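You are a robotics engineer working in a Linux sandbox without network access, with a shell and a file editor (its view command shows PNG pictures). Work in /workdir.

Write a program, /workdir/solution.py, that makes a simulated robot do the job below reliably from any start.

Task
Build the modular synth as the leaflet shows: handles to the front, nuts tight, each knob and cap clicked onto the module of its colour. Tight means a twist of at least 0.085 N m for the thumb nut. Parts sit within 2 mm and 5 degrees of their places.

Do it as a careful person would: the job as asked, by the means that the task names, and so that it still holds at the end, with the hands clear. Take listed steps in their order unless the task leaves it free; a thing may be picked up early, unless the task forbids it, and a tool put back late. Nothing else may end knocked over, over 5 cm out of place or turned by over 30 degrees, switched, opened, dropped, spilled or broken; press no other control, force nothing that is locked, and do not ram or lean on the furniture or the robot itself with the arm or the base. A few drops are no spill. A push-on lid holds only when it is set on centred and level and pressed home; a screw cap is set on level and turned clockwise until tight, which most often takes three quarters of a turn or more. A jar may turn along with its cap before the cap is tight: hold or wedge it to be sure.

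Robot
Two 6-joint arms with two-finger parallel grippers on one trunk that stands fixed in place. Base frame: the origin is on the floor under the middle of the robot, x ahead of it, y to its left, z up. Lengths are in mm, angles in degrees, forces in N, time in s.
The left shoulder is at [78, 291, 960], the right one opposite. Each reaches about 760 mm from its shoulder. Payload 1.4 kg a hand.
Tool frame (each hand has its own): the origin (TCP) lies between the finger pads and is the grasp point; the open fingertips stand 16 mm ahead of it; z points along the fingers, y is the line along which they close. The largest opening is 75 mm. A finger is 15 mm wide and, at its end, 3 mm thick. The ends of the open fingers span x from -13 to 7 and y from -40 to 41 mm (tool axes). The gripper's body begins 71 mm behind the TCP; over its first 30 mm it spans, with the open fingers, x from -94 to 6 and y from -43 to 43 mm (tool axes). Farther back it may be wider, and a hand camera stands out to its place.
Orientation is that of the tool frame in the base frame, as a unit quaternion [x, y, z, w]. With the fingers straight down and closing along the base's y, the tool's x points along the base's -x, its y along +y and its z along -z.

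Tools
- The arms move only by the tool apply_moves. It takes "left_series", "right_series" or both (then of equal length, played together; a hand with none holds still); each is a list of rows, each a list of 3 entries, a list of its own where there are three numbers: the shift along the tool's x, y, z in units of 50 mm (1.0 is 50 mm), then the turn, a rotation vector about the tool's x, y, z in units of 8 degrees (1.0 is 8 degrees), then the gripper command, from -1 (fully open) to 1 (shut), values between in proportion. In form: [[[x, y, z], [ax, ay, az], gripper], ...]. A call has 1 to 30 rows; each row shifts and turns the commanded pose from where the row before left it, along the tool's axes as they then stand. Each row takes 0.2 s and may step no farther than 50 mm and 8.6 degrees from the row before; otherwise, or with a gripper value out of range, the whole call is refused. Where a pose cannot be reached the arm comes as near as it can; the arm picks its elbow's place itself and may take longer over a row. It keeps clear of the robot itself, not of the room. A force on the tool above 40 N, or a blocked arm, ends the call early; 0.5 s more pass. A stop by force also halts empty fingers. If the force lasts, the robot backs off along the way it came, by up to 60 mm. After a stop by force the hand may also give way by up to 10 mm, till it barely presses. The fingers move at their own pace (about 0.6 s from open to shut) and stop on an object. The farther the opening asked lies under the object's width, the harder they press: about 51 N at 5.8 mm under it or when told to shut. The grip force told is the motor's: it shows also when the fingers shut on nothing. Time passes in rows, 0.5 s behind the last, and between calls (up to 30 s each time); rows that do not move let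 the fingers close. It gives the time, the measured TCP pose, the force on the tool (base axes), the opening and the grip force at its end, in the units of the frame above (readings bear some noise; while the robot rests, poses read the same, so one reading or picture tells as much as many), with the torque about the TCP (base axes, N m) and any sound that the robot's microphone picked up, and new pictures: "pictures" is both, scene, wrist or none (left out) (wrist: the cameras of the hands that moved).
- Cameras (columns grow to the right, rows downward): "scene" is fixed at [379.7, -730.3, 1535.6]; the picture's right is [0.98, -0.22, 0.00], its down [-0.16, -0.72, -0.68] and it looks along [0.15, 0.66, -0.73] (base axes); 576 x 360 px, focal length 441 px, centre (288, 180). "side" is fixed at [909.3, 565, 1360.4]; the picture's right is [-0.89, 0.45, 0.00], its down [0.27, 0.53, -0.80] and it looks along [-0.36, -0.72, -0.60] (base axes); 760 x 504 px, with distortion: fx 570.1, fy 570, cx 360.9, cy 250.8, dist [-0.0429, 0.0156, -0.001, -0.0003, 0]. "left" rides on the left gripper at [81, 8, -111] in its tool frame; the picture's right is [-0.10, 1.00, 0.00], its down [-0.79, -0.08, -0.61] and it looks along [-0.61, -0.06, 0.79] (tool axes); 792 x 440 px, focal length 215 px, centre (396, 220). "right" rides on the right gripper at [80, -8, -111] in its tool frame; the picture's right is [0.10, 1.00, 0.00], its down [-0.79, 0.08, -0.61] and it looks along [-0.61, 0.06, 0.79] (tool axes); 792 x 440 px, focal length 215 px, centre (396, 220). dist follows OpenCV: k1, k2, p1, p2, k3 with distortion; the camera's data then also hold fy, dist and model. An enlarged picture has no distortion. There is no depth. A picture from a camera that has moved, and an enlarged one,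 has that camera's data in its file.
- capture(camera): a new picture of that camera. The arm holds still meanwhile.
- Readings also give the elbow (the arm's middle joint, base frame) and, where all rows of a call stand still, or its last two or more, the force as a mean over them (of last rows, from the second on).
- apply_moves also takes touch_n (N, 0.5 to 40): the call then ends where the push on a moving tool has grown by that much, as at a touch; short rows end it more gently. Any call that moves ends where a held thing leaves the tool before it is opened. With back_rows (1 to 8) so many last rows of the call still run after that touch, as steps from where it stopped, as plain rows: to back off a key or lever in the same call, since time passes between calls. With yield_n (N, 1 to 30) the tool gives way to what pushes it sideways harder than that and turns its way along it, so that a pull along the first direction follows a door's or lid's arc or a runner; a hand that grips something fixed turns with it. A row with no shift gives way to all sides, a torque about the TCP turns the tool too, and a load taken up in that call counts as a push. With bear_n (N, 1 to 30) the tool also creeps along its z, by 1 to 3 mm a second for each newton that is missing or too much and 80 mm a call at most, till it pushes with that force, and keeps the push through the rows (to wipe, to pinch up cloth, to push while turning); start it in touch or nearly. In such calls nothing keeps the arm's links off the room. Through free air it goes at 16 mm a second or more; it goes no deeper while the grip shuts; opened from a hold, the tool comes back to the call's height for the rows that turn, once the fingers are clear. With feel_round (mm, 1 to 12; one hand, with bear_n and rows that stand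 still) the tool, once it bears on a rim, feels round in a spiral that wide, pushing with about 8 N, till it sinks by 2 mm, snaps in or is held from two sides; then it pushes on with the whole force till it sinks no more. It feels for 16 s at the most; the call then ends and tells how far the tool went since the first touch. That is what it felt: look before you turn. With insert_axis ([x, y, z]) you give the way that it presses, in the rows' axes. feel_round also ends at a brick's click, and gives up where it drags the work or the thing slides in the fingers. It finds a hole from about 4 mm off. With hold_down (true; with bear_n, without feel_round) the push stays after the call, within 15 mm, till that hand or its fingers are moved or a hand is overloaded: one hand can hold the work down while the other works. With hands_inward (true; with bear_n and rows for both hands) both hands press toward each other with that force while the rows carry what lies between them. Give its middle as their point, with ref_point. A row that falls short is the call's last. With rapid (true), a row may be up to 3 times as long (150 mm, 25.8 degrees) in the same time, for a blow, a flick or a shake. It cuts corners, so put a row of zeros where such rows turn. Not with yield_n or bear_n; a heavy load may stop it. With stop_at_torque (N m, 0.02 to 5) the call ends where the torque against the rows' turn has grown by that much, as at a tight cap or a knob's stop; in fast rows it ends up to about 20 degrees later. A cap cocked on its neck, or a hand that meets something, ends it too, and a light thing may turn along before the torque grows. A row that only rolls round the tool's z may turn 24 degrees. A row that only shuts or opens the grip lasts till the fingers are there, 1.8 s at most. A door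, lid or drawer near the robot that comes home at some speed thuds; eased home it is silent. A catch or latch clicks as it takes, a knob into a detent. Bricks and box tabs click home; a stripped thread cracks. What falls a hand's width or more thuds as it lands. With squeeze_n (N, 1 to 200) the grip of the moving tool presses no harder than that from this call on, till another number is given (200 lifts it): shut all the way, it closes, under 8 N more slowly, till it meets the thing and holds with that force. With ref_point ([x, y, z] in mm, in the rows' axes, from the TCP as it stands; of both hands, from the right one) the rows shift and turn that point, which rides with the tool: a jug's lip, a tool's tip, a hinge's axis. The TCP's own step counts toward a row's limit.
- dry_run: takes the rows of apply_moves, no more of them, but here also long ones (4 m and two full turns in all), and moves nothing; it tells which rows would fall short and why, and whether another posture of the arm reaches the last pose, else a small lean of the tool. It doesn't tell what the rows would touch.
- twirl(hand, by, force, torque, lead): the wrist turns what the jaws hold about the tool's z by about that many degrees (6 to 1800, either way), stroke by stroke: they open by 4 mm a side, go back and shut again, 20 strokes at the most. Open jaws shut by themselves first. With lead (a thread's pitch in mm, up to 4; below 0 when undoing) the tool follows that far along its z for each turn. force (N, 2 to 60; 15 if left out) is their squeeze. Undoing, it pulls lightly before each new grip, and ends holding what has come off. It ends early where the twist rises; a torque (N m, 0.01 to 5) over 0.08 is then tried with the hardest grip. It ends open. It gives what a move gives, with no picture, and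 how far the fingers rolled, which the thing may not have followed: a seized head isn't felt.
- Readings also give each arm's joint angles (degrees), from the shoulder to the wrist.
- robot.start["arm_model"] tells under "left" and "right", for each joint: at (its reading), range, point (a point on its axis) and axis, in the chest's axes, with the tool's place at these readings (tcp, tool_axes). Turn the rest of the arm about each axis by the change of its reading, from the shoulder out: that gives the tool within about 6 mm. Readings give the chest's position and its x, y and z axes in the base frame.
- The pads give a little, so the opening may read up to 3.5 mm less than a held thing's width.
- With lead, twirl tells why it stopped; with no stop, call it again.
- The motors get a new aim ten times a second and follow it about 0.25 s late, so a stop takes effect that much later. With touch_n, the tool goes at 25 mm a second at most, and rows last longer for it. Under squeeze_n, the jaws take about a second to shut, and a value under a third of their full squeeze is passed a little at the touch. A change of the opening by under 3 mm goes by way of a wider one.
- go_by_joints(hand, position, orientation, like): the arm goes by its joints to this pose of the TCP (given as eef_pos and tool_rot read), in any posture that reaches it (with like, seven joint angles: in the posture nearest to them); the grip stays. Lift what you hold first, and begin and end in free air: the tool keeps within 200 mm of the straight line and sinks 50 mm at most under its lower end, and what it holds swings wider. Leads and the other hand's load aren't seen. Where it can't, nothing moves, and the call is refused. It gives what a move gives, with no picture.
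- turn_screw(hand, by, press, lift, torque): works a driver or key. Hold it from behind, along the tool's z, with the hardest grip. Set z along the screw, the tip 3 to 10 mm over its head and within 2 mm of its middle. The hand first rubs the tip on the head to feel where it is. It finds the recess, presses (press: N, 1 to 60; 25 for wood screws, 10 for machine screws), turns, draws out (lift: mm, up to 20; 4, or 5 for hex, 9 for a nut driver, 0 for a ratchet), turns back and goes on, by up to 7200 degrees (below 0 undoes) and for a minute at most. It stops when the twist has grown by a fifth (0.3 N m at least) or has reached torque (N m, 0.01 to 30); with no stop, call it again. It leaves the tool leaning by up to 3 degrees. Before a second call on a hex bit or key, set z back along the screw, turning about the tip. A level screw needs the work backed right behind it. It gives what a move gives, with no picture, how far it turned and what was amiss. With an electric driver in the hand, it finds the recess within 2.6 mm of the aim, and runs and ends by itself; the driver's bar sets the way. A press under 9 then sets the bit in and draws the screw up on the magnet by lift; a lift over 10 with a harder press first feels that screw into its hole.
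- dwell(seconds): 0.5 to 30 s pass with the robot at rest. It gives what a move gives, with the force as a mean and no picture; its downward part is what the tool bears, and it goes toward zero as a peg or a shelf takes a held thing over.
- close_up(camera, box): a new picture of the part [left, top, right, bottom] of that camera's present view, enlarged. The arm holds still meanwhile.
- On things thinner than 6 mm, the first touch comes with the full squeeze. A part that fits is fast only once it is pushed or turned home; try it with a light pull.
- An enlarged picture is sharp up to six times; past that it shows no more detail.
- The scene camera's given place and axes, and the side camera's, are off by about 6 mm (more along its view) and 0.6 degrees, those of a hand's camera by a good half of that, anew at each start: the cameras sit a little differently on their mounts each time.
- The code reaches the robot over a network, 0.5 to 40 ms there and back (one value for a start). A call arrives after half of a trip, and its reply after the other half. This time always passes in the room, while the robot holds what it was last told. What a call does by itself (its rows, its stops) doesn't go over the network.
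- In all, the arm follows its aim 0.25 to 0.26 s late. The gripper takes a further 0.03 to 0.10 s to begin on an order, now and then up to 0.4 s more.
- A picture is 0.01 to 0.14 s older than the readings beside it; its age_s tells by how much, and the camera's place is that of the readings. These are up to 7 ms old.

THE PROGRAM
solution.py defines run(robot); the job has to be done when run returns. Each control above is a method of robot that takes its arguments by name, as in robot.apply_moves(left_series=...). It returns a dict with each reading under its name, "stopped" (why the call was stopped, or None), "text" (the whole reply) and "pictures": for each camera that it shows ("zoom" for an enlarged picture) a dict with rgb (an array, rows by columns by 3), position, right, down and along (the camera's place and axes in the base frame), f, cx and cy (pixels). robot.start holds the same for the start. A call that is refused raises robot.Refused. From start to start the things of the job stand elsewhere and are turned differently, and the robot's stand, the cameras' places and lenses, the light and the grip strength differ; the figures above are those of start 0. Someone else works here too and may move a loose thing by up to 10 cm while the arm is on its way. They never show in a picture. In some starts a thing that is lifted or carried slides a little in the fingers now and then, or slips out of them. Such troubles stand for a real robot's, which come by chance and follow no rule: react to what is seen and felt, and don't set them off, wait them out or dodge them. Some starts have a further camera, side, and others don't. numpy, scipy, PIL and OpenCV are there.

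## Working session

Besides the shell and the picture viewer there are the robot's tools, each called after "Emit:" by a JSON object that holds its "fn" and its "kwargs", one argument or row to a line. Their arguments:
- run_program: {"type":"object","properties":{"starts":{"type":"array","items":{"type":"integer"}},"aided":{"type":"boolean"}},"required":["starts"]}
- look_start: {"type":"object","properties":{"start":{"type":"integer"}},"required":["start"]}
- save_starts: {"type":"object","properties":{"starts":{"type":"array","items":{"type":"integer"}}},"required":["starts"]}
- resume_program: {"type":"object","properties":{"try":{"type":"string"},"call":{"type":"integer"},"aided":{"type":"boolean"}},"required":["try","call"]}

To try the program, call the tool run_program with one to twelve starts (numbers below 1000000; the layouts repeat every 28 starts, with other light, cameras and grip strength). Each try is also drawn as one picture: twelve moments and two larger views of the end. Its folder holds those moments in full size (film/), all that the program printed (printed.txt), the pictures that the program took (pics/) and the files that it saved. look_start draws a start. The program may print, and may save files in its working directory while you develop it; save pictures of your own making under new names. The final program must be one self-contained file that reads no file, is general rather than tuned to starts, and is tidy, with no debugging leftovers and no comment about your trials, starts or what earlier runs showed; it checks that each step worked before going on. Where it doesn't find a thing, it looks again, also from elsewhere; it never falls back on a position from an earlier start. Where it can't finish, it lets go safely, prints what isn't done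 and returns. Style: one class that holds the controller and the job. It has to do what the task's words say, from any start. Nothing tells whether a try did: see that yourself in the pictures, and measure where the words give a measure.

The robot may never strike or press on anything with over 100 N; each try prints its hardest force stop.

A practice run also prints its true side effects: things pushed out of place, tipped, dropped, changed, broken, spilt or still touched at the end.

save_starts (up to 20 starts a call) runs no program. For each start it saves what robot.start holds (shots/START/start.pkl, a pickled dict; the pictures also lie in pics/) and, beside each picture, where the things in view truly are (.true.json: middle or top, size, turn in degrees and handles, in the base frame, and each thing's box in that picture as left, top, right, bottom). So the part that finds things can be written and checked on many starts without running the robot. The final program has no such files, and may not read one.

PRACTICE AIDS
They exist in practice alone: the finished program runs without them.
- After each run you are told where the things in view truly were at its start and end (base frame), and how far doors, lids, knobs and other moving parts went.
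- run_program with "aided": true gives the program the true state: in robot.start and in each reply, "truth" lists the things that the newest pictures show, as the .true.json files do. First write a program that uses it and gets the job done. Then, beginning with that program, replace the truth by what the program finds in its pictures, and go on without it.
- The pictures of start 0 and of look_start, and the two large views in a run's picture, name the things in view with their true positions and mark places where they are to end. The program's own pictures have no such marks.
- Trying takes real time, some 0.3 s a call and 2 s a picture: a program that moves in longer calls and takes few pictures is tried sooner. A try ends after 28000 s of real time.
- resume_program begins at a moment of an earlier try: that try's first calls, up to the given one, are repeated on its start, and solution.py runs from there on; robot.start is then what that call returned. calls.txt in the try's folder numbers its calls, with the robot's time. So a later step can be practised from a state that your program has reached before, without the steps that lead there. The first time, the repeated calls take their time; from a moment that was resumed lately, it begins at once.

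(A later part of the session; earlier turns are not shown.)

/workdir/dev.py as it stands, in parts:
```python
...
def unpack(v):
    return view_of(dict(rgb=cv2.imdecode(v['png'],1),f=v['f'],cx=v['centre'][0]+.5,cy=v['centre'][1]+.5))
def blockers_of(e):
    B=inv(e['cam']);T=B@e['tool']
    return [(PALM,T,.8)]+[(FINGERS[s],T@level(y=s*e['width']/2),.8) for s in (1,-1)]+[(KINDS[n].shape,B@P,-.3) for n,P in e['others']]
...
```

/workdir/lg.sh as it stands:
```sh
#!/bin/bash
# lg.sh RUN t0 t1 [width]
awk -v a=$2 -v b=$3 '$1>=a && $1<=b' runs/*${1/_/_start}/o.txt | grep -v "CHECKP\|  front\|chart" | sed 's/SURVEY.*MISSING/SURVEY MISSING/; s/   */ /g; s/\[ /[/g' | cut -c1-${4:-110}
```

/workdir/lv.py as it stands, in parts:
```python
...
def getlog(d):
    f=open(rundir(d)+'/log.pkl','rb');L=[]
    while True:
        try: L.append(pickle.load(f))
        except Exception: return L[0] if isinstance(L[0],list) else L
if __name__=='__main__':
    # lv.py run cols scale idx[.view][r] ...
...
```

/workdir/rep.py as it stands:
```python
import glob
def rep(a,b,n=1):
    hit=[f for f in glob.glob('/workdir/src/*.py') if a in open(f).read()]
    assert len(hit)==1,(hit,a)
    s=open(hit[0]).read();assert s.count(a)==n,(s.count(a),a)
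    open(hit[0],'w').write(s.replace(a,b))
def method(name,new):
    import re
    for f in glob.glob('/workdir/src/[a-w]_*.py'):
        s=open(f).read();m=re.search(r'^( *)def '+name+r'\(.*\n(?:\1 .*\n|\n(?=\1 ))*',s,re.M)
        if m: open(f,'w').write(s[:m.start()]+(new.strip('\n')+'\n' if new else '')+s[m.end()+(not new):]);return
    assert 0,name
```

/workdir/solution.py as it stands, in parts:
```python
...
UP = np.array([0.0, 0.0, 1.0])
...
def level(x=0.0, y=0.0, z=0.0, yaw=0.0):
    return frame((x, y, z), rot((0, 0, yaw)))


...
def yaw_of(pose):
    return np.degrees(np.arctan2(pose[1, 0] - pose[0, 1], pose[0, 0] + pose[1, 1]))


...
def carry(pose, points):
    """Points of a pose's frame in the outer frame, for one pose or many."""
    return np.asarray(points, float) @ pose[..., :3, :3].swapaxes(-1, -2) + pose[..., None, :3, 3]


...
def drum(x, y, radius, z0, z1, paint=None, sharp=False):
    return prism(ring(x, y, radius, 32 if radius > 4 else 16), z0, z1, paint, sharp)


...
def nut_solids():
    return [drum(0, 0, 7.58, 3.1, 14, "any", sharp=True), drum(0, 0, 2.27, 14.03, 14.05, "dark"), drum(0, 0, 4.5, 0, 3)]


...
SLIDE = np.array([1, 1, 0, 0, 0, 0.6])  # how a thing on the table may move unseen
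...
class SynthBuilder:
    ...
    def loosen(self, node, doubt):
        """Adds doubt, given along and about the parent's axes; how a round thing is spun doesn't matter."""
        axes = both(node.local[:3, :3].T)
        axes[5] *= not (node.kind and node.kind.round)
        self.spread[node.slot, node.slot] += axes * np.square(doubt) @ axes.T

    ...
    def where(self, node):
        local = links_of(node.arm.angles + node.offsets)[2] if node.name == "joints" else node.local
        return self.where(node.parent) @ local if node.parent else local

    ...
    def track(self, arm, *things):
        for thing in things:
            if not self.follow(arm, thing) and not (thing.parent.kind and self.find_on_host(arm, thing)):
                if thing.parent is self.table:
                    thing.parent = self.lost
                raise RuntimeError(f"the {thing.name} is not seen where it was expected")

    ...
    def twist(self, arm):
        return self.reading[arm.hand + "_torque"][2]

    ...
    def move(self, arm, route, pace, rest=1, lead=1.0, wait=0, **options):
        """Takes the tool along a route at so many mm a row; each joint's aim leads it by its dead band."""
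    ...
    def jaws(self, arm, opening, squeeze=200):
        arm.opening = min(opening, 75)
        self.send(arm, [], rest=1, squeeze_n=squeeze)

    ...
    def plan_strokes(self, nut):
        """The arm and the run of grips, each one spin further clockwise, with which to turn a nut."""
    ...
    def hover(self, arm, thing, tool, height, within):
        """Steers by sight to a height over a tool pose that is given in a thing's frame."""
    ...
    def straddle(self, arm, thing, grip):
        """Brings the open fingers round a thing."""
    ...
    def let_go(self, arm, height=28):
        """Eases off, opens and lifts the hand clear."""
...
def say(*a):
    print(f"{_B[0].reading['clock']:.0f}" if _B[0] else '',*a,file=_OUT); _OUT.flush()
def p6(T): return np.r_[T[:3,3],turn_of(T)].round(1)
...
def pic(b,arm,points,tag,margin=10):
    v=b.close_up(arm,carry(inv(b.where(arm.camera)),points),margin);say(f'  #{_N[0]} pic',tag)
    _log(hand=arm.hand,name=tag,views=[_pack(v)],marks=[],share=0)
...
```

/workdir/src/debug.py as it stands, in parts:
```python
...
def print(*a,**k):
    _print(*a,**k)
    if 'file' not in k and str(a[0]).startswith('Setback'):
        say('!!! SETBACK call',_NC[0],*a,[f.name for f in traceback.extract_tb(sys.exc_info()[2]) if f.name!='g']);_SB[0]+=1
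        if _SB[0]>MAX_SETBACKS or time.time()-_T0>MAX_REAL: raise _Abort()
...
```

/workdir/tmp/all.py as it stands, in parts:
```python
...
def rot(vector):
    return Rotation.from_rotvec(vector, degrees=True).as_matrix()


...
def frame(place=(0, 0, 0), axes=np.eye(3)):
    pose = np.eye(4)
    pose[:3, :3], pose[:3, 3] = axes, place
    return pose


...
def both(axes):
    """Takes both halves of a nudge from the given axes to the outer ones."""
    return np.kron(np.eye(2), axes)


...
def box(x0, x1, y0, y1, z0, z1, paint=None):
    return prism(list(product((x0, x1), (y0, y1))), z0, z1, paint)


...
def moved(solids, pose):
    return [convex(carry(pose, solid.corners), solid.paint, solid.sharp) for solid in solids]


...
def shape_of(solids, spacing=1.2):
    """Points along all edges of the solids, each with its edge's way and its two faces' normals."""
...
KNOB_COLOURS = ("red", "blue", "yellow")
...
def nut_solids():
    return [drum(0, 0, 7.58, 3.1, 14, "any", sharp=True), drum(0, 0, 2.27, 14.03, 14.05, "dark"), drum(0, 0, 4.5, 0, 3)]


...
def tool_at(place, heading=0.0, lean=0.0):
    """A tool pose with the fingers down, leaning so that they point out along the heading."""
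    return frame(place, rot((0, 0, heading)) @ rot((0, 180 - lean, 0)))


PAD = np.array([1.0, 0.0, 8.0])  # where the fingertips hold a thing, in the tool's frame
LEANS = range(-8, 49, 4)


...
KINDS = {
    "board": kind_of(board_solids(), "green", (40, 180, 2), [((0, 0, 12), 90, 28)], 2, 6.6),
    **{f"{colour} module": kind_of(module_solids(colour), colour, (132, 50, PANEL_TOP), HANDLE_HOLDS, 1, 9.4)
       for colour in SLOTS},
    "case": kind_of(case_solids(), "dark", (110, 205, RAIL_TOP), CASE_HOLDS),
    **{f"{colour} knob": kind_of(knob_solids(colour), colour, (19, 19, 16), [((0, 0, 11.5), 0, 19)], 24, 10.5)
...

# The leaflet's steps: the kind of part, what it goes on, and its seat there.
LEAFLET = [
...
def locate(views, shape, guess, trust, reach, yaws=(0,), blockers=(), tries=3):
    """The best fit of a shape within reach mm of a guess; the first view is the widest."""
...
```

View /workdir/tmp/a.png

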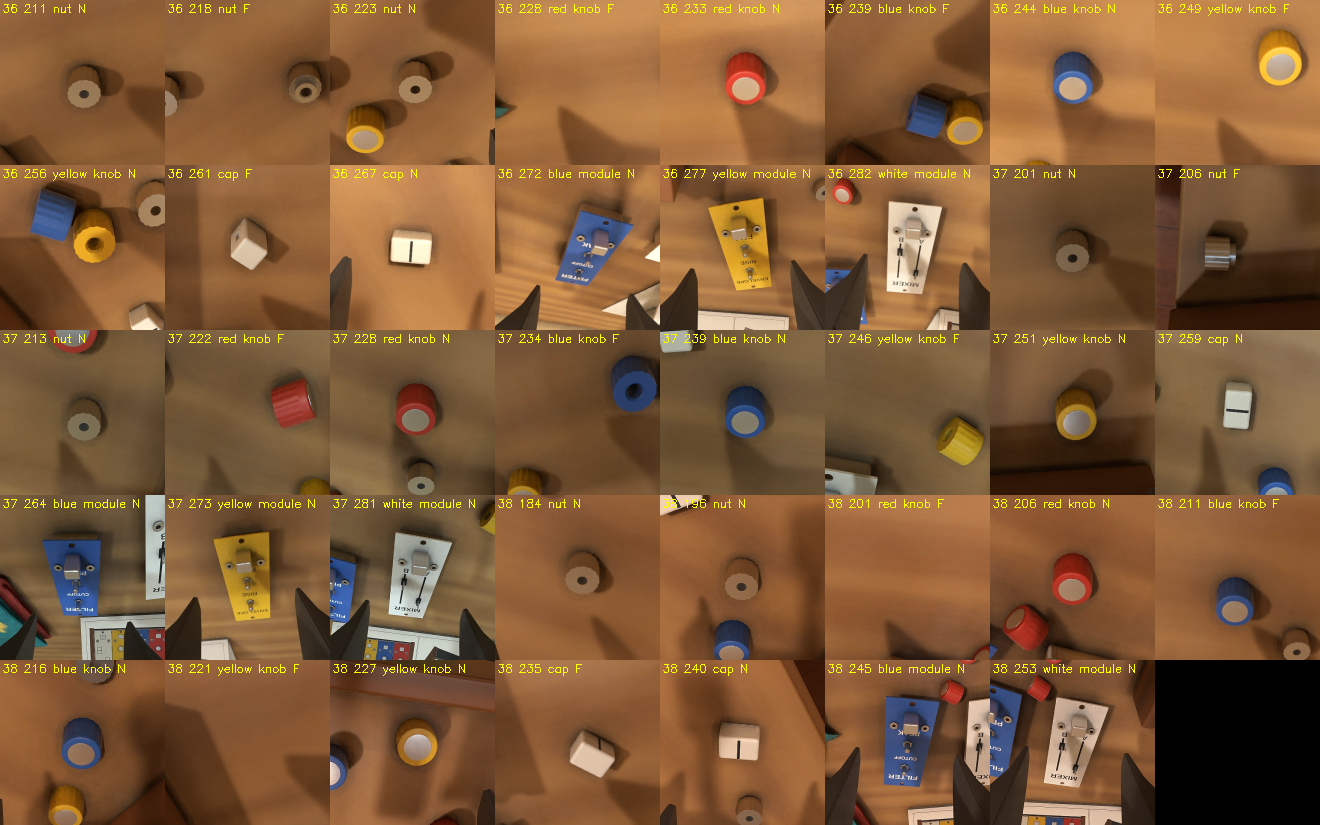

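```bash
cd /workdir && ./lg.sh 025_38 386 393 150; ./lg.sh 025_37 600 614 150; ./lg.sh 025_37 270 300 150; grep CHECKP runs/025_start38/o.txt
```

```text
386 #185 l nut sh 0.96 n 157 sur 0.9 d [-1.1 1.3 -0.5 -0. 0.2 0. ]
388 #186 l nut sh 0.84 n 155 sur 1.5 d [-0. -1.1 -0.3 0.4 0.5 0. ]
390 #187 l nut sh 0.86 n 172 sur 1.0 d [-0.4 -0.2 0.7 0.1 0.4 0. ]
391 grasped nut l [376. 235. 761.] h-30 l-8 F [-4.0, 2.0, 2.9] Tz -0.06 w 13.5 elb 103.0
391 in hand [-0.5 0.2 -1.2 0.1 0. -0. ]
392 #188 l nut BAD sh 0.45 n 53 sur 5.7 d [2.9 -3. 1.8 0.5 1.2 -0. ]
392 #189 l nut BAD sh 0.44 n 59 sur 5.0 d [6.3 0. 4.5 7.9 1.8 -0.2]
392 #190 l nut BAD sh 0.43 n 46 sur 1.9 d [-1.2 0.8 10.6 8.9 11.2 0. ]
392 !!! SETBACK call 438 Setback: the nut is not seen where it was expected ['experiment', 'pick', 'track']
600 grasped yellow knob l [448. 165. 760.] h-75 l12 F [0.6, -0.6, 1.0] Tz -0.05 w 18.1 elb 95.0
600 in hand [1.5 -1.1 1.3 -0. -0.5 -0. ]
601 #250 l yellow knob sh 0.97 n 84 sur 0.9 d [1.3 -0.1 -0. -0.5 -0.5 -0. ]
605 NOTE yellow knob natural [447. 164. 739.] #251
605 PLAN cap [416. 259.] 0.0 left [416. 259. 759.] h-9 l12 rest None
610 #252 l cap sh 0.98 n 185 sur 1.0 d [0.9 1. 0.2 0.2 0.5 -0.7]
611 #253 l cap sh 0.99 n 204 sur 1.9 d [-0.4 -1.2 -0.7 0. 0.3 -0.3]
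613 !!! SETBACK call 605 Setback: something is in the way to the cap ['experiment', 'pick', 'grasp', 'straddle', 'hover', 'insist']
270 #154 l case sh 0.81 n 3741 sur 1.7 d [-0.1 2.1 -0.1 0.1 0.3 0.1]
270 #155 l nut sh 0.98 n 131 sur 0.7 d [-0.3 0.1 0.3 -0.2 0.5 -0. ]
273 #156 l case sh 0.81 n 3716 sur 1.9 d [-1.2 -0.9 -0.1 -0. 0.2 -0.3]
275 #157 l case sh 0.82 n 3799 sur 1.2 d [0.3 -0.5 0.5 0. 0. 0. ]
276 #158 l case sh 0.83 n 3862 sur 0.9 d [-0.4 -0.1 -0.5 0. 0.1 0. ]
278 #159 l case sh 0.82 n 3825 sur 0.5 d [-0.2 -0. -0.2 0. 0.1 -0. ]
278 #160 l nut sh 0.93 n 123 sur 0.4 d [-0.1 0.2 0.2 0.1 0. -0. ]
282 lowered 6.8 [2.8 -1.4] l [498. 95. 820.] h-32 l14 F [4.3, -2.5, 9.1] Tz -0.01 w 13.6 elb 65.0
282 #161 l case sh 0.82 n 3869 sur 1.0 d [-0.5 -0. -0.5 0. 0.2 -0.1]
282 #162 l nut sh 0.95 n 126 sur 0.3 d [-0.1 0.1 0.1 0.2 -0.1 -0. ]
282 misfit [3.7 7.3]
285 #163 l case sh 0.83 n 3811 sur 1.9 d [0.7 -0.2 1.4 -0.1 -0.1 0.1]
285 #164 l nut sh 0.98 n 130 sur 0.3 d [0. 0. 0. 0.2 -0.1 -0. ]
287 #165 l case sh 0.82 n 3804 sur 1.9 d [-0.7 0.6 -1. 0.1 0.1 -0.1]
287 #166 l nut sh 0.91 n 122 sur 0.3 d [-0.1 0.1 0.1 0.2 -0.1 -0. ]
290 lowered 4.0 [0.8 -0.5] l [494. 97. 817.] h-32 l13 F [4.0, -2.7, 9.4] Tz 0.04 w 13.6 elb 66.0
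290 #167 l case sh 0.82 n 3809 sur 1.7 d [-0.9 -0.3 -0.7 0.1 0.3 -0.2]
290 #168 l nut sh 0.96 n 130 sur 0.3 d [-0.1 0.1 0.1 0.3 -0.1 -0. ]
290 misfit [0.6 4.4]
299 STROKES left 11 [493. 97. 817.] h43 l12
64 CHECKPOINT call 130 real 139
143 CHECKPOINT call 208 real 241
175 CHECKPOINT call 267 real 295
206 CHECKPOINT call 304 real 344
368 CHECKPOINT call 412 real 582
630 CHECKPOINT call 620 real 886
733 CHECKPOINT call 1196 real 1295
```

```bash
cd /workdir && python lv.py 025_38 3 0.55 186 187 188r; cp tmp/a.png tmp/b.png;python lv.py 025_37 3 0.55 252 253 160;  python -c "
import cv2,numpy as np
a=[cv2.imread('tmp/'+k+'.png') for k in 'ba'];cv2.imwrite('tmp/a.png',np.vstack(a))"; cat res.py
```

```text
import sys,base64
from lv import rundir
# res.py RUN CALL [placed] -> tmp/res.py
open('/workdir/tmp/res.py','w').write(f"\nRESUME={base64.b64encode(open(rundir(sys.argv[1])+f'/ck{sys.argv[2]}.pkl','rb').read())!r}\nRESUME_CALL={sys.argv[2]}\nRESUME_PLACED={len(sys.argv)>3}\n")
```

View /workdir/tmp/a.png

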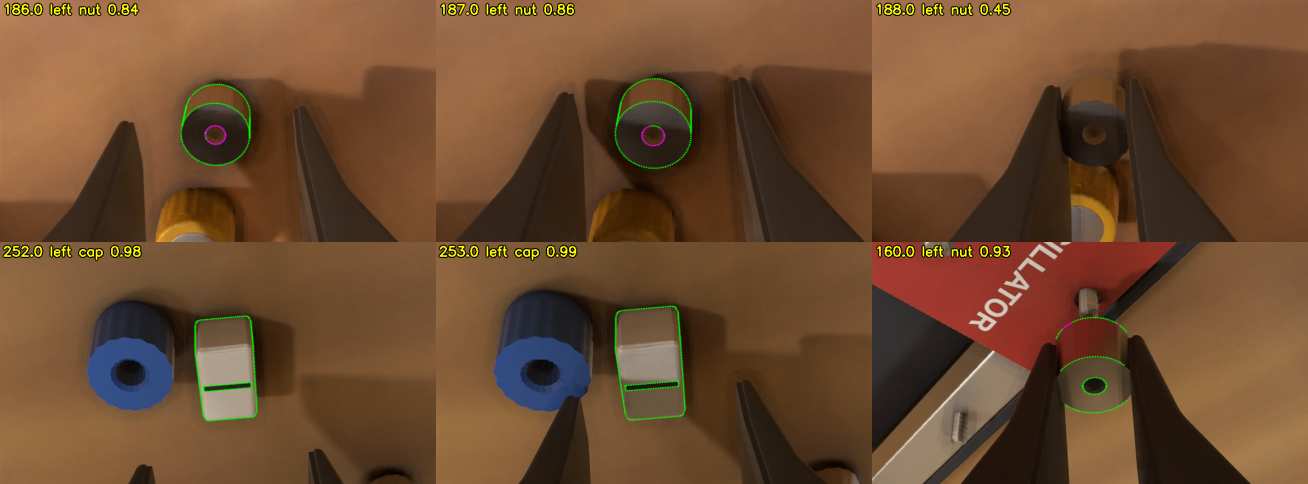

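```bash
cd /workdir && python - <<'E'
from rep import *
rep('drum(0, 0, 2.27, 14.03, 14.05, "dark")','drum(0, 0, 2.27, 14.03, 14.05, "any")')
E
cat > tmp/y4.py <<'E'

def experiment(b):
    nut=b.steps[5].part
    arm,grips=b.plan_strokes(nut)
    g=grips[8]
    b.straddle(arm,nut,Record(pose=g,width=15))
    def sweep(tag,angles,base,stop=9):
        out=[];P=b.where(nut);T0=P@level(yaw=base)@g
        for a in angles:
            b.move(arm,[P@level(yaw=a)@g],pace=10,rest=0)
            out.append(f"{a:.0f}/{base+yaw_of(b.where(arm.tool)@inv(T0)):.1f}:{100*b.twist(arm):.0f}")
            if b.twist(arm)>stop: break
        say('NOTE',tag,' '.join(out));return a
    def case():
        b.loosen(b.case,2*SLIDE);b.track(arm,b.case);say('NOTE case',p6(b.case.local)[[0,1,5]])
        pic(b,arm,carry(b.where(nut),[7*UP]),'nut')
    case();b.jaws(arm,0,36)
    sweep('undo',[*np.arange(1,10,1.),*np.arange(12,91,3.)],0);case()
    a=sweep('redo',np.arange(87,-30,-3.),90,.235);b.jaws(arm,26);case()
    b.hover(arm,nut,g,0,within=1.5);b.jaws(arm,0,36)
    sweep('more',np.arange(-1.5,-25,-1.5),0,.36);b.jaws(arm,26);case()
    b.let_go(arm)
E
python res.py 025_38 412 && ./mk.sh tmp/res.py tmp/y4.py; cat mk.sh; ls -la solution.py
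```

```text
#!/bin/bash
# mk.sh [experiment files]: dev build
cd /workdir; cat src/[a-w]_*.py src/debug.py "$@" > solution.py; python -c "import ast;ast.parse(open('solution.py').read())"
-rw-r--r-- 1 agent agent 538830 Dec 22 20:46 solution.py
```

Emit:
{"fn": "resume_program", "kwargs": {
  "try": "025_start38",
  "call": 412
}}

```text
start 38: the program ran to its end; ended at 457 s after 118 calls; force stops 0; side effects: none; picture: runs/026_start38/film.png
truly, at the start (base frame, mm): synth case middle [583.0, 39.0, 770.0], turned -101.0 degrees; power board middle [400.0, 13.0, 747.0], turned 111.0 degrees; oscillator module middle [552.0, 316.0, 763.0], turned -107.0 degrees; filter module middle [558.0, -228.0, 763.0], turned -104.0 degrees; envelope module middle [617.0, 219.0, 763.0], turned -79.0 degrees; mixer module middle [565.0, -136.0, 763.0], turned -90.0 degrees; thumb nut middle [355.0, -141.0, 747.0], turned 62.0 degrees; thumb nut middle [430.0, 333.0, 747.0], turned 106.0 degrees; thumb nut middle [423.0, 133.0, 747.0], turned 97.0 degrees; thumb nut middle [458.0, 243.0, 747.0], turned 110.0 degrees; knob middle [459.0, -161.0, 748.0], turned -80.0 degrees; knob middle [443.0, -228.0, 748.0], turned -167.0 degrees; knob middle [394.0, -123.0, 748.0], turned -70.0 degrees; knob middle [387.0, 295.0, 748.0], turned -110.0 degrees; knob middle [412.0, 208.0, 748.0], turned -92.0 degrees; knob middle [436.0, -107.0, 748.0], turned -88.0 degrees
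truly, at the end (base frame, mm): synth case middle [433.0, 38.0, 770.0], turned -94.0 degrees; power board middle [434.0, 37.0, 758.0], turned 86.0 degrees; oscillator module middle [439.0, 114.0, 790.0], turned -94.0 degrees; filter module middle [558.0, -228.0, 763.0], turned -104.0 degrees; envelope module middle [615.0, 141.0, 763.0], turned -70.0 degrees; mixer module middle [565.0, -136.0, 763.0], turned -90.0 degrees; thumb nut middle [355.0, -141.0, 747.0], turned 62.0 degrees; thumb nut middle [430.0, 333.0, 747.0], turned 106.0 degrees; thumb nut middle [390.0, 231.0, 747.0], turned 116.0 degrees; thumb nut middle [499.0, 109.0, 801.0], turned 53.0 degrees; knob middle [459.0, -161.0, 748.0], turned -80.0 degrees; knob middle [443.0, -228.0, 748.0], turned -167.0 degrees; knob middle [394.0, -123.0, 748.0], turned -70.0 degrees; knob middle [387.0, 295.0, 748.0], turned -110.0 degrees; knob middle [412.0, 208.0, 748.0], turned -92.0 degrees; knob middle [436.0, -107.0, 748.0], turned -88.0 degrees
```

```bash
cd /workdir; ls runs | tail -2; grep -E "NOTE|HEARD|STOPPED|END|Error" $(ls -d runs/026*)/o.txt
```

```text
025_start38
026_start38
379 NOTE case [422.1  42.2  -3.4]
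409 NOTE undo 1/0.1:-19 2/1.3:-20 3/2.4:-18 4/3.6:-18 5/4.4:-15 6/5.6:-15 7/6.6:-14 8/7.4:-16 9/8.5:-16 12/11.4:-18 15/14.3:-12 18/17.5:-13 21/20.4:-13 24/23.6:-12 27/27.1:-8 30/29.6:-10 33/32.6:-4 36/36.0:-9 39/38.9:-11 42/41.9:-13 45/44.7:-8 48/47.9:-7 51/50.8:-8 54/53.6:-5 57/57.0:-8 60/59.8:-5 63/62.7:-8 66/65.8:-9 69/68.7:-6 72/71.7:-7 75/74.7:-6 78/78.0:-7 81/80.9:-8 84/84.0:-5 87/87.1:-7 90/90.0:-6
409 NOTE case [422.   41.2  -3.4]
434 NOTE redo 87/88.0:3 84/84.5:6 81/81.4:9 78/78.6:6 75/75.8:8 72/72.7:8 69/69.7:8 66/66.7:7 63/63.8:5 60/60.5:5 57/57.8:9 54/54.9:8 51/51.7:9 48/48.8:9 45/45.8:7 42/42.8:8 39/39.8:8 36/36.6:7 33/33.8:11 30/30.6:6 27/27.9:11 24/25.0:11 21/22.1:13 18/19.0:12 15/15.8:15 12/12.9:14 9/9.9:15 6/7.0:18 3/4.1:15 0/1.3:18 -3/-1.6:20 -6/-4.8:21 -9/-7.4:25
434 NOTE case [422.4  41.6  -3.2]
450 NOTE more -2/-0.8:11 -3/-2.3:8 -4/-3.6:14 -6/-5.0:17 -8/-6.6:15 -9/-8.1:24 -10/-9.2:26 -12/-10.8:23 -14/-12.1:28 -15/-13.6:28 -16/-15.0:30 -18/-16.7:32 -20/-17.9:30 -21/-19.4:28 -22/-21.1:28 -24/-22.2:33
451 NOTE case [422.4  41.9  -3.4]
457 END calls 530 real 418
```

```bash
cd /workdir
python - <<'E'
exec(open('/workdir/dev.py').read())
ims=[]
for r,ii in (('025_36',(218,239,256,261)),('025_37',(206,222,234,246)),('025_38',(235,))):
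    L=getlog(r)
    for i in ii:
        e=L[i];im=cv2.imdecode(e['views'][0]['png'],1)
        c={218:(305-165,82),239:(930-825,115),256:(85,235-165),261:(248-165,243-165),206:(1220-1155,254-165),222:(293-165,402-330),234:(634-495,385-330),246:(962-825,440-330),235:(591-495,753-660)}[i]
        x,y=int(176+c[0]*440/165),int(c[1]*440/165)
        im=cv2.resize(im[max(y-80,0):max(y-80,0)+160,x-80:x+80],(280,280),interpolation=cv2.INTER_CUBIC);ims.append(im)
im=cv2.imdecode(getlog('024_35')[421]['views'][0]['png'],1);ims.append(cv2.resize(im[215:375,320:480],(280,280),interpolation=cv2.INTER_CUBIC))
cv2.imwrite('tmp/a.png',np.vstack([np.hstack(ims[k:k+5]) for k in range(0,len(ims),5)])[...,::-1])
E
```

```text
(no output)
```

View /workdir/tmp/a.png

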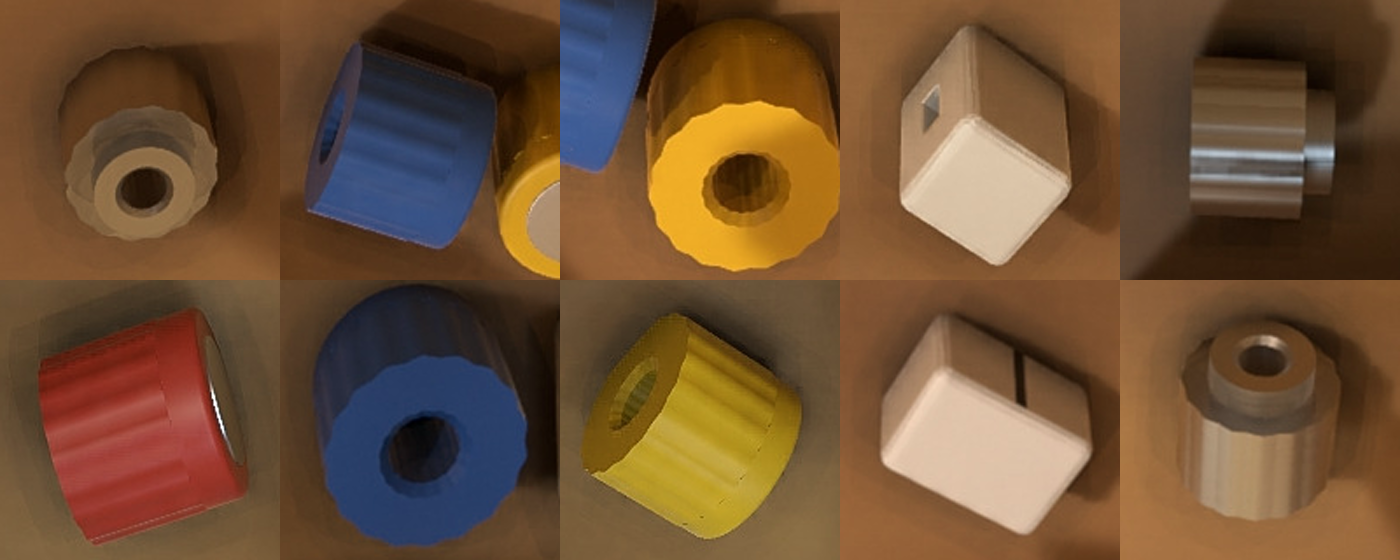

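```bash
cd /workdir && cp -r src tmp/src_025 && python - <<'E'
from rep import *
method('kind_of','''
def kind_of(solids, tint, face, holds, symmetry=1, entry=0.0, leans=range(-8, 49, 4)):
    """A kind of thing.

    Seen from above it has a face (length, breadth, height) of a tint. A hold is (place, heading, width).
    It looks the same at so many turns as its symmetry says, and meets its seat at the entry height.
    """
    shape = shape_of(solids, 1.2 if face[0] > 30 else 0.5)
    low, high = shape.corners.min(0), shape.corners.max(0)
    grips = [Record(pose=tool_at(place, heading, lean) @ frame(-PAD), width=width)
             for place, heading, width in holds for lean in leans]
    return Record(shape=shape, tint=tint, face=face, small=face[0] < 30, round=symmetry > 2, grips=grips, entry=entry,
                  cloud=np.array(list(product(*(np.linspace(a, b, int(2 + (b - a) / 15)) for a, b in zip(low, high))))),
                  spins=np.array([level(yaw=-360 * k / symmetry) for k in range(symmetry)]), righting=None)


def standing(solids, axes):
    """The pose in which solids, turned to these axes, stand over the origin, and their extent there."""
    corners = np.vstack([solid.corners for solid in solids]) @ axes.T
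    return frame(np.ptp(corners, axis=0) * [-0.5, -0.5, 0] - corners.min(0), axes), np.ptp(corners, axis=0)


def tipped(kind, underside):
    """The kinds for a small part that lies on a side or on its top; a turn about y takes it towards upright."""
    solids, kinds = [*kind.shape.solids, *underside], []
    for pitch, yaw in ((-180, 90), (-90, 90), (-90, 0))[:3 - kind.round]:
        pose, extent = standing(solids, rot((0, pitch, 0)) @ rot((0, 0, yaw)))
        holds = [((0, 0, 11), heading, extent[1]) for heading in (0, 180)]
        kinds.append(kind_of(moved(solids, pose), kind.tint, extent, holds, len(kind.spins) if pitch == -180 else 1,
                             leans=range(-36, 45, 8)))
        kinds[-1].righting = standing(moved(solids, pose), rot((0, 78, 0)))[0]
    return kinds
''')
rep("LEANS = range(-8, 49, 4)\n","")
rep("drum(0, 0, 4.5, 0, 3)]","drum(0, 0, 4.8, 0, 3)]")
rep("""# The leaflet's steps:""","""TIPPED = {
    **{f"{colour} knob": tipped(KINDS[f"{colour} knob"], [drum(0, 0, 4.1, -0.04, -0.02, "any")]) for colour in KNOB_COLOURS},
    "cap": tipped(KINDS["cap"], [box(-3.3, 3.3, -1.7, 1.7, -0.04, -0.02, "dark")]),
    "nut": tipped(KINDS["nut"], [drum(0, 0, 4.95, 0, 3.05, "any", sharp=True), drum(0, 0, 2.8, -0.04, -0.02, "any")]),
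}

# The leaflet's steps:""")
rep("}\n\nTIPPED","}\nTIPPED")
E
cat > tmp/tip.py <<'E'
exec(open('/workdir/dev.py').read())
def fit_kind(e,view,kind,turn=180):
    table=inv(e['cam'])@level(z=e['table'])@frame(e['spot'])
    A=both(table[:3,:3]);S=A*np.square([100,100,1.5,.5,.5,.3 if kind.round else 100])@A.T
    stride=200/15;n=0 if kind.round else round(turn/len(kind.spins)/stride)
    return locate([view],kind.shape,table,inv(S),9,stride*np.arange(-n,n+1),blockers_of({**e,'others':[o for o in e['others'] if norm(o[1][:2,3]-e['spot'][:2])>12]}))
T={'025_36':[('nut',415,188),('nut',381,130),('nut',494,155),('red knob',465,-468),('blue knob',359,90),('yellow knob',379,100)],
'025_37':[('nut',371,138),('nut',439,-165),('red knob',484,-209),('blue knob',402,230),('yellow knob',542,-141),('yellow knob',443,157)],
'025_38':[('red knob',497,-176),('nut',356,-142)]}
if __name__=='__main__':
  for r in T:
    L=getlog(r)
    S=[(i,e) for i,e in enumerate(L) if e['name']=='spot']
    P=np.array([e['spot'][:2] for i,e in S]);used=np.zeros(len(P),bool);ims=[]
    for k in range(len(P)):
        if used[k]: continue
        g=np.flatnonzero(norm(P-P[k],axis=1)<12);used[g]=True
        im=cv2.imdecode(S[k][1]['views'][0]['png'],1)[120:320,296:496];im=cv2.resize(im,(90,90));cv2.putText(im,f"{S[k][0]} n{len(g)}",(2,12),0,.38,(255,255,0),1);ims.append(im)
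    ims+=[0*ims[0]]*(-len(ims)%15)
    cv2.imwrite(f'tmp/s{r}.png',np.vstack([np.hstack(ims[k:k+15]) for k in range(0,len(ims),15)])[...,::-1])
  cv2.imwrite('tmp/a.png',np.vstack([cv2.imread(f'tmp/s{r}.png') for r in T]))
E
python tmp/tip.py
```

```text
(no output)
```

View /workdir/tmp/a.png

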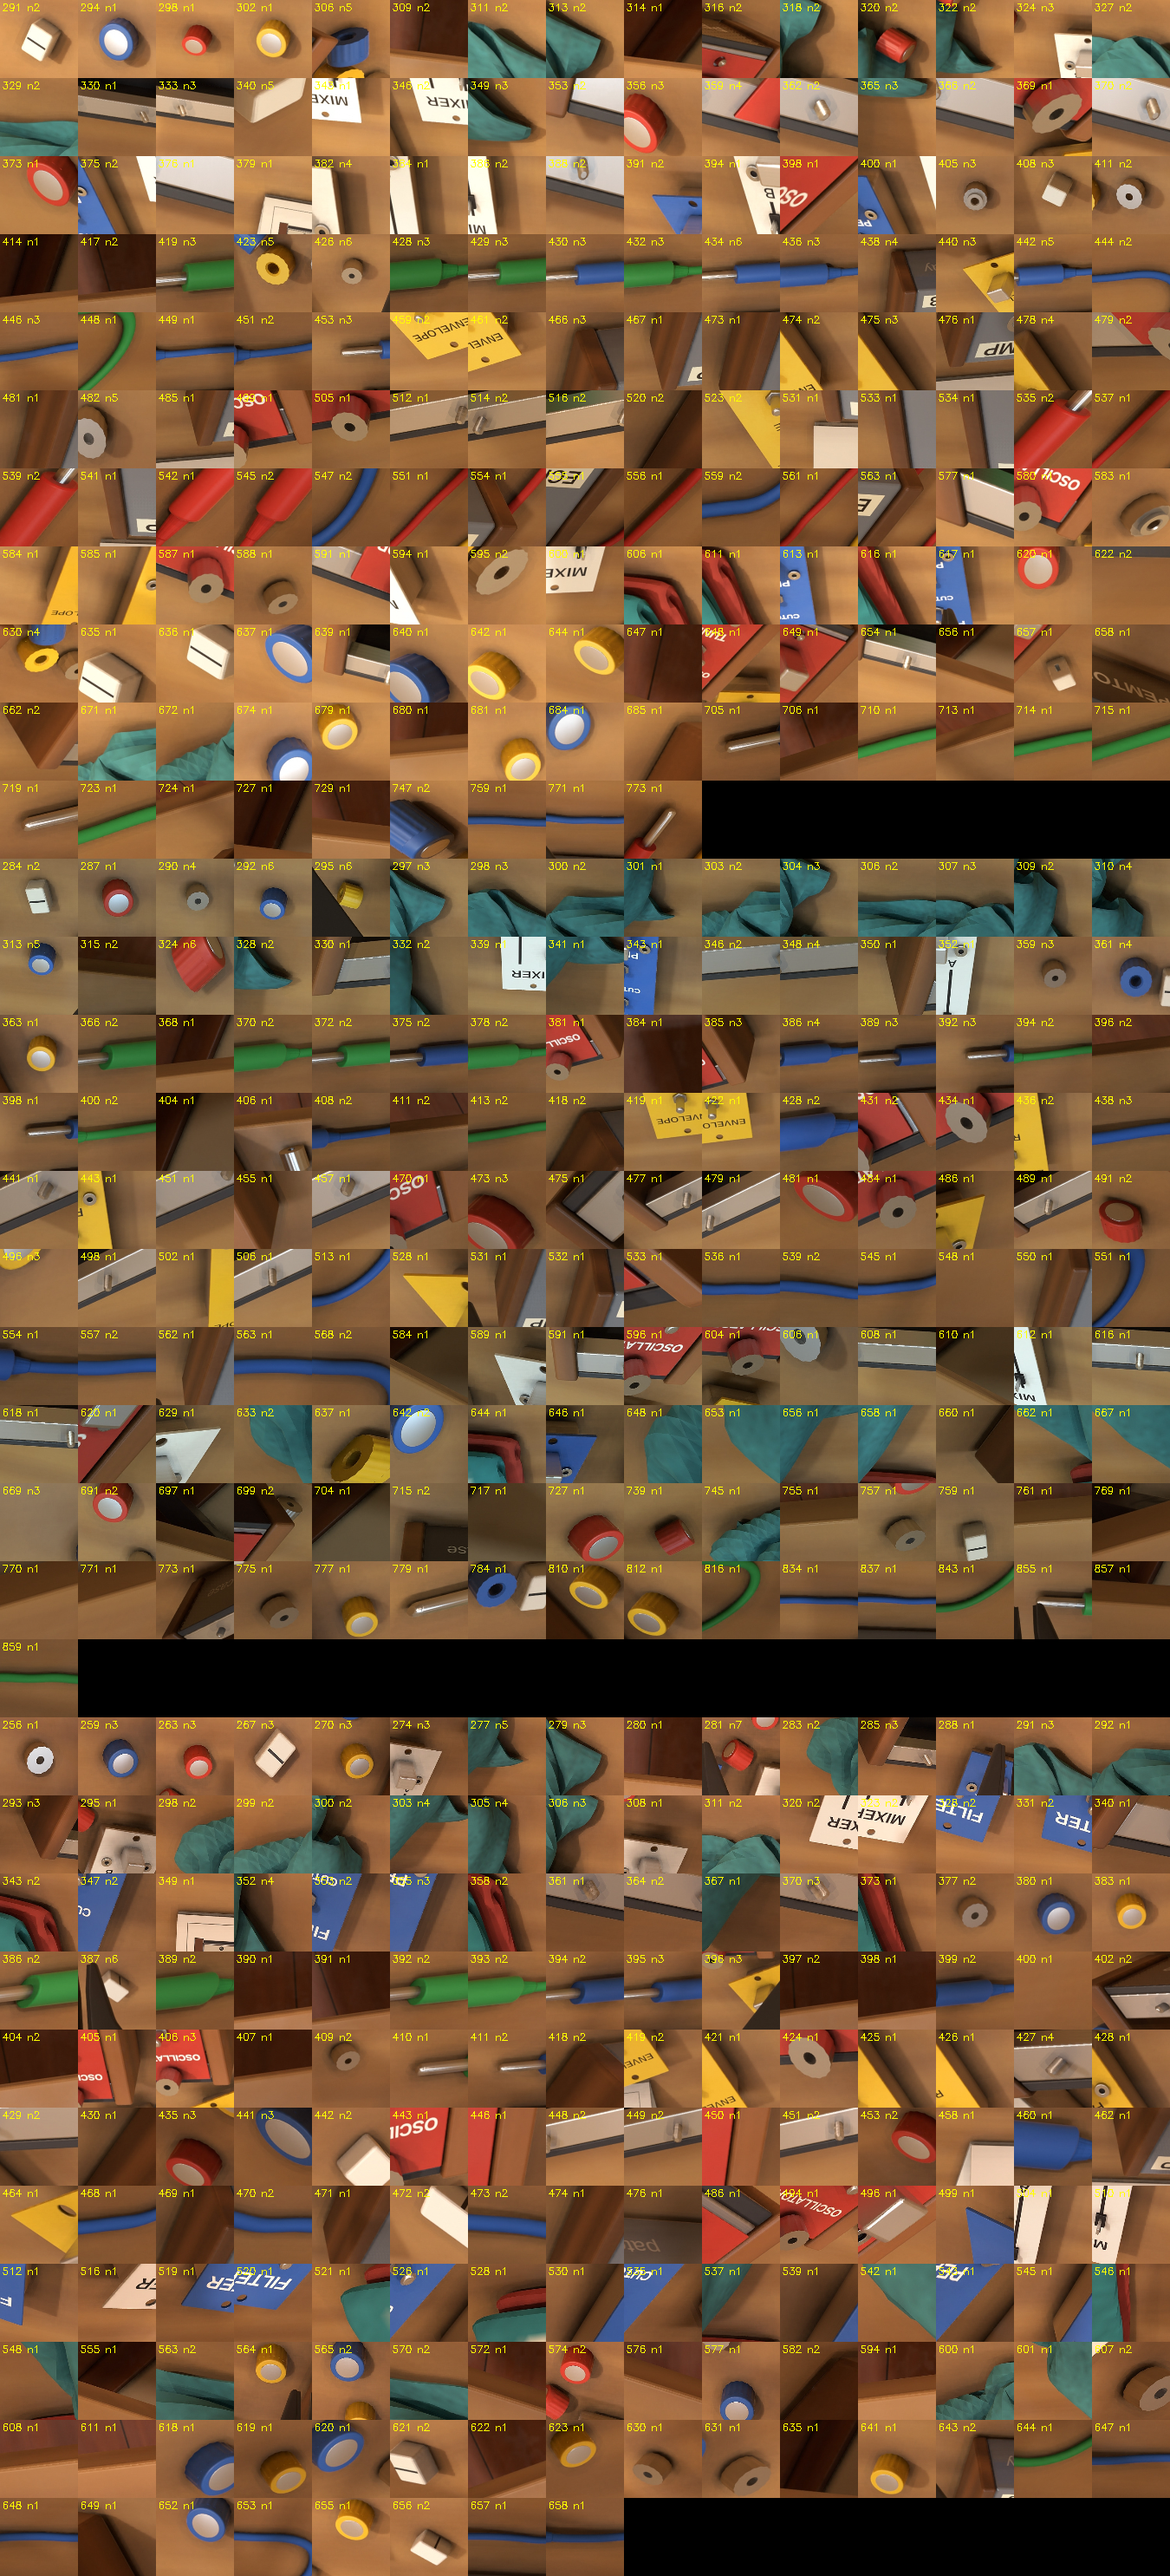

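```bash
cd /workdir && cat > tmp/tip2.py <<'E'
__name__='x';exec(open('/workdir/tmp/tip.py').read())
G={'025_36':[(291,'cap',0),(306,'blue knob',2),(320,'red knob',2),(405,'nut',1),(408,'cap',3),(411,'nut',0),(423,'yellow knob',1),(426,'nut',0)],
'025_37':[(284,'cap',0),(290,'nut',0),(292,'blue knob',0),(295,'yellow knob',2),(324,'red knob',2),(359,'nut',0),(361,'blue knob',1),(406,'nut',2),(491,'red knob',2)],
'025_38':[(263,'red knob',0),(267,'cap',0),(270,'yellow knob',0),(281,'red knob',2),(377,'nut',0),(387,'cap',2)]}
for r in G:
    L=getlog(r);S=[(i,e) for i,e in enumerate(L) if e['name']=='spot']
    for i0,name,truth in G[r]:
        out=[]
        for i,e in S:
            if norm(e['spot'][:2]-L[i0]['spot'][:2])<12:
                v=unpack(e['views'][0]);t=time.time()
                f=[fit_kind(e,v,k) for k in [KINDS[name],*TIPPED[name]]];s=np.array([x.share*(x.seen>30) for x in f])
                out.append(f"{i}:"+','.join(f'{100*a:.0f}' for a in s)+('' if s.argmax()==truth and s.max()>.72 else '-' if s.max()<=.72 else '!!'))
        print(r,name,truth,' '.join(out),f'{time.time()-t:.1f}s')
E
python tmp/tip2.py
```

```text
025_36 cap 0 291:90,70,54,41 683:97,77,73,48 2.7s
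025_36 blue knob 2 306:27,0,0- 421:0,0,96 633:30,33,0- 688:26,25,79 749:31,27,72 0.6s
025_36 red knob 2 320:32,0,71- 669:32,0,64- 0.5s
025_36 nut 1 405:79,89,56 720:92,93,60 768:90,97,72 0.6s
025_36 cap 3 408:43,47,64,75 490:26,33,36,90 694:45,44,52,70- 1.6s
025_36 nut 0 411:95,53,47 655:95,52,69 0.7s
025_36 yellow knob 1 423:55,82,42 575:57,89,63 650:47,77,33 690:54,82,0 739:59,90,61 0.6s
025_36 nut 0 426:91,58,53 483:96,58,50 519:96,52,58 558:98,65,64 586:94,59,75 718:93,60,48 0.7s
025_37 cap 0 284:93,74,73,46 687:95,96,88,50!! 2.1s
025_37 nut 0 290:87,50,54 500:95,46,0 689:95,58,71 751:97,58,34 0.7s
025_37 blue knob 0 292:96,72,0 334:97,68,44 587:99,74,76 664:97,94,42 684:97,75,0 731:97,72,0 0.7s
025_37 yellow knob 2 295:0,0,82 326:22,0,82 467:0,0,87 579:28,33,92 626:31,31,86 682:33,0,72 0.8s
025_37 red knob 2 324:32,28,97 464:37,30,87 576:51,53,95 624:27,26,98 676:33,0,86 722:34,35,83 0.8s
025_37 nut 0 359:90,28,54 793:94,60,70 853:94,64,73 0.6s
025_37 blue knob 1 361:53,87,0 582:65,98,58 766:56,87,67 801:60,88,70 0.8s
025_37 nut 2 406:0,37,35- 1.1s
025_37 red knob 2 491:37,28,90 710:34,0,87 0.8s
025_38 red knob 0 263:95,71,52 561:96,72,76 583:97,72,79 0.7s
025_38 cap 0 267:90,68,83,0 568:98,77,83,77 588:98,78,82,43 2.2s
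025_38 yellow knob 0 270:95,74,58 437:95,68,93 587:98,74,69 0.9s
025_38 red knob 2 281:36,0,93 335:27,28,96 439:28,27,80 491:31,29,89 522:64,60,97 559:0,0,92 595:38,38,91 0.7s
025_38 nut 0 377:80,43,46 628:97,63,75 0.7s
025_38 cap 2 387:0,0,77,0 416:66,69,95,46 445:71,91,72,90!! 467:78,76,97,42 626:0,0,76,45 637:59,58,84,0 1.7s
```

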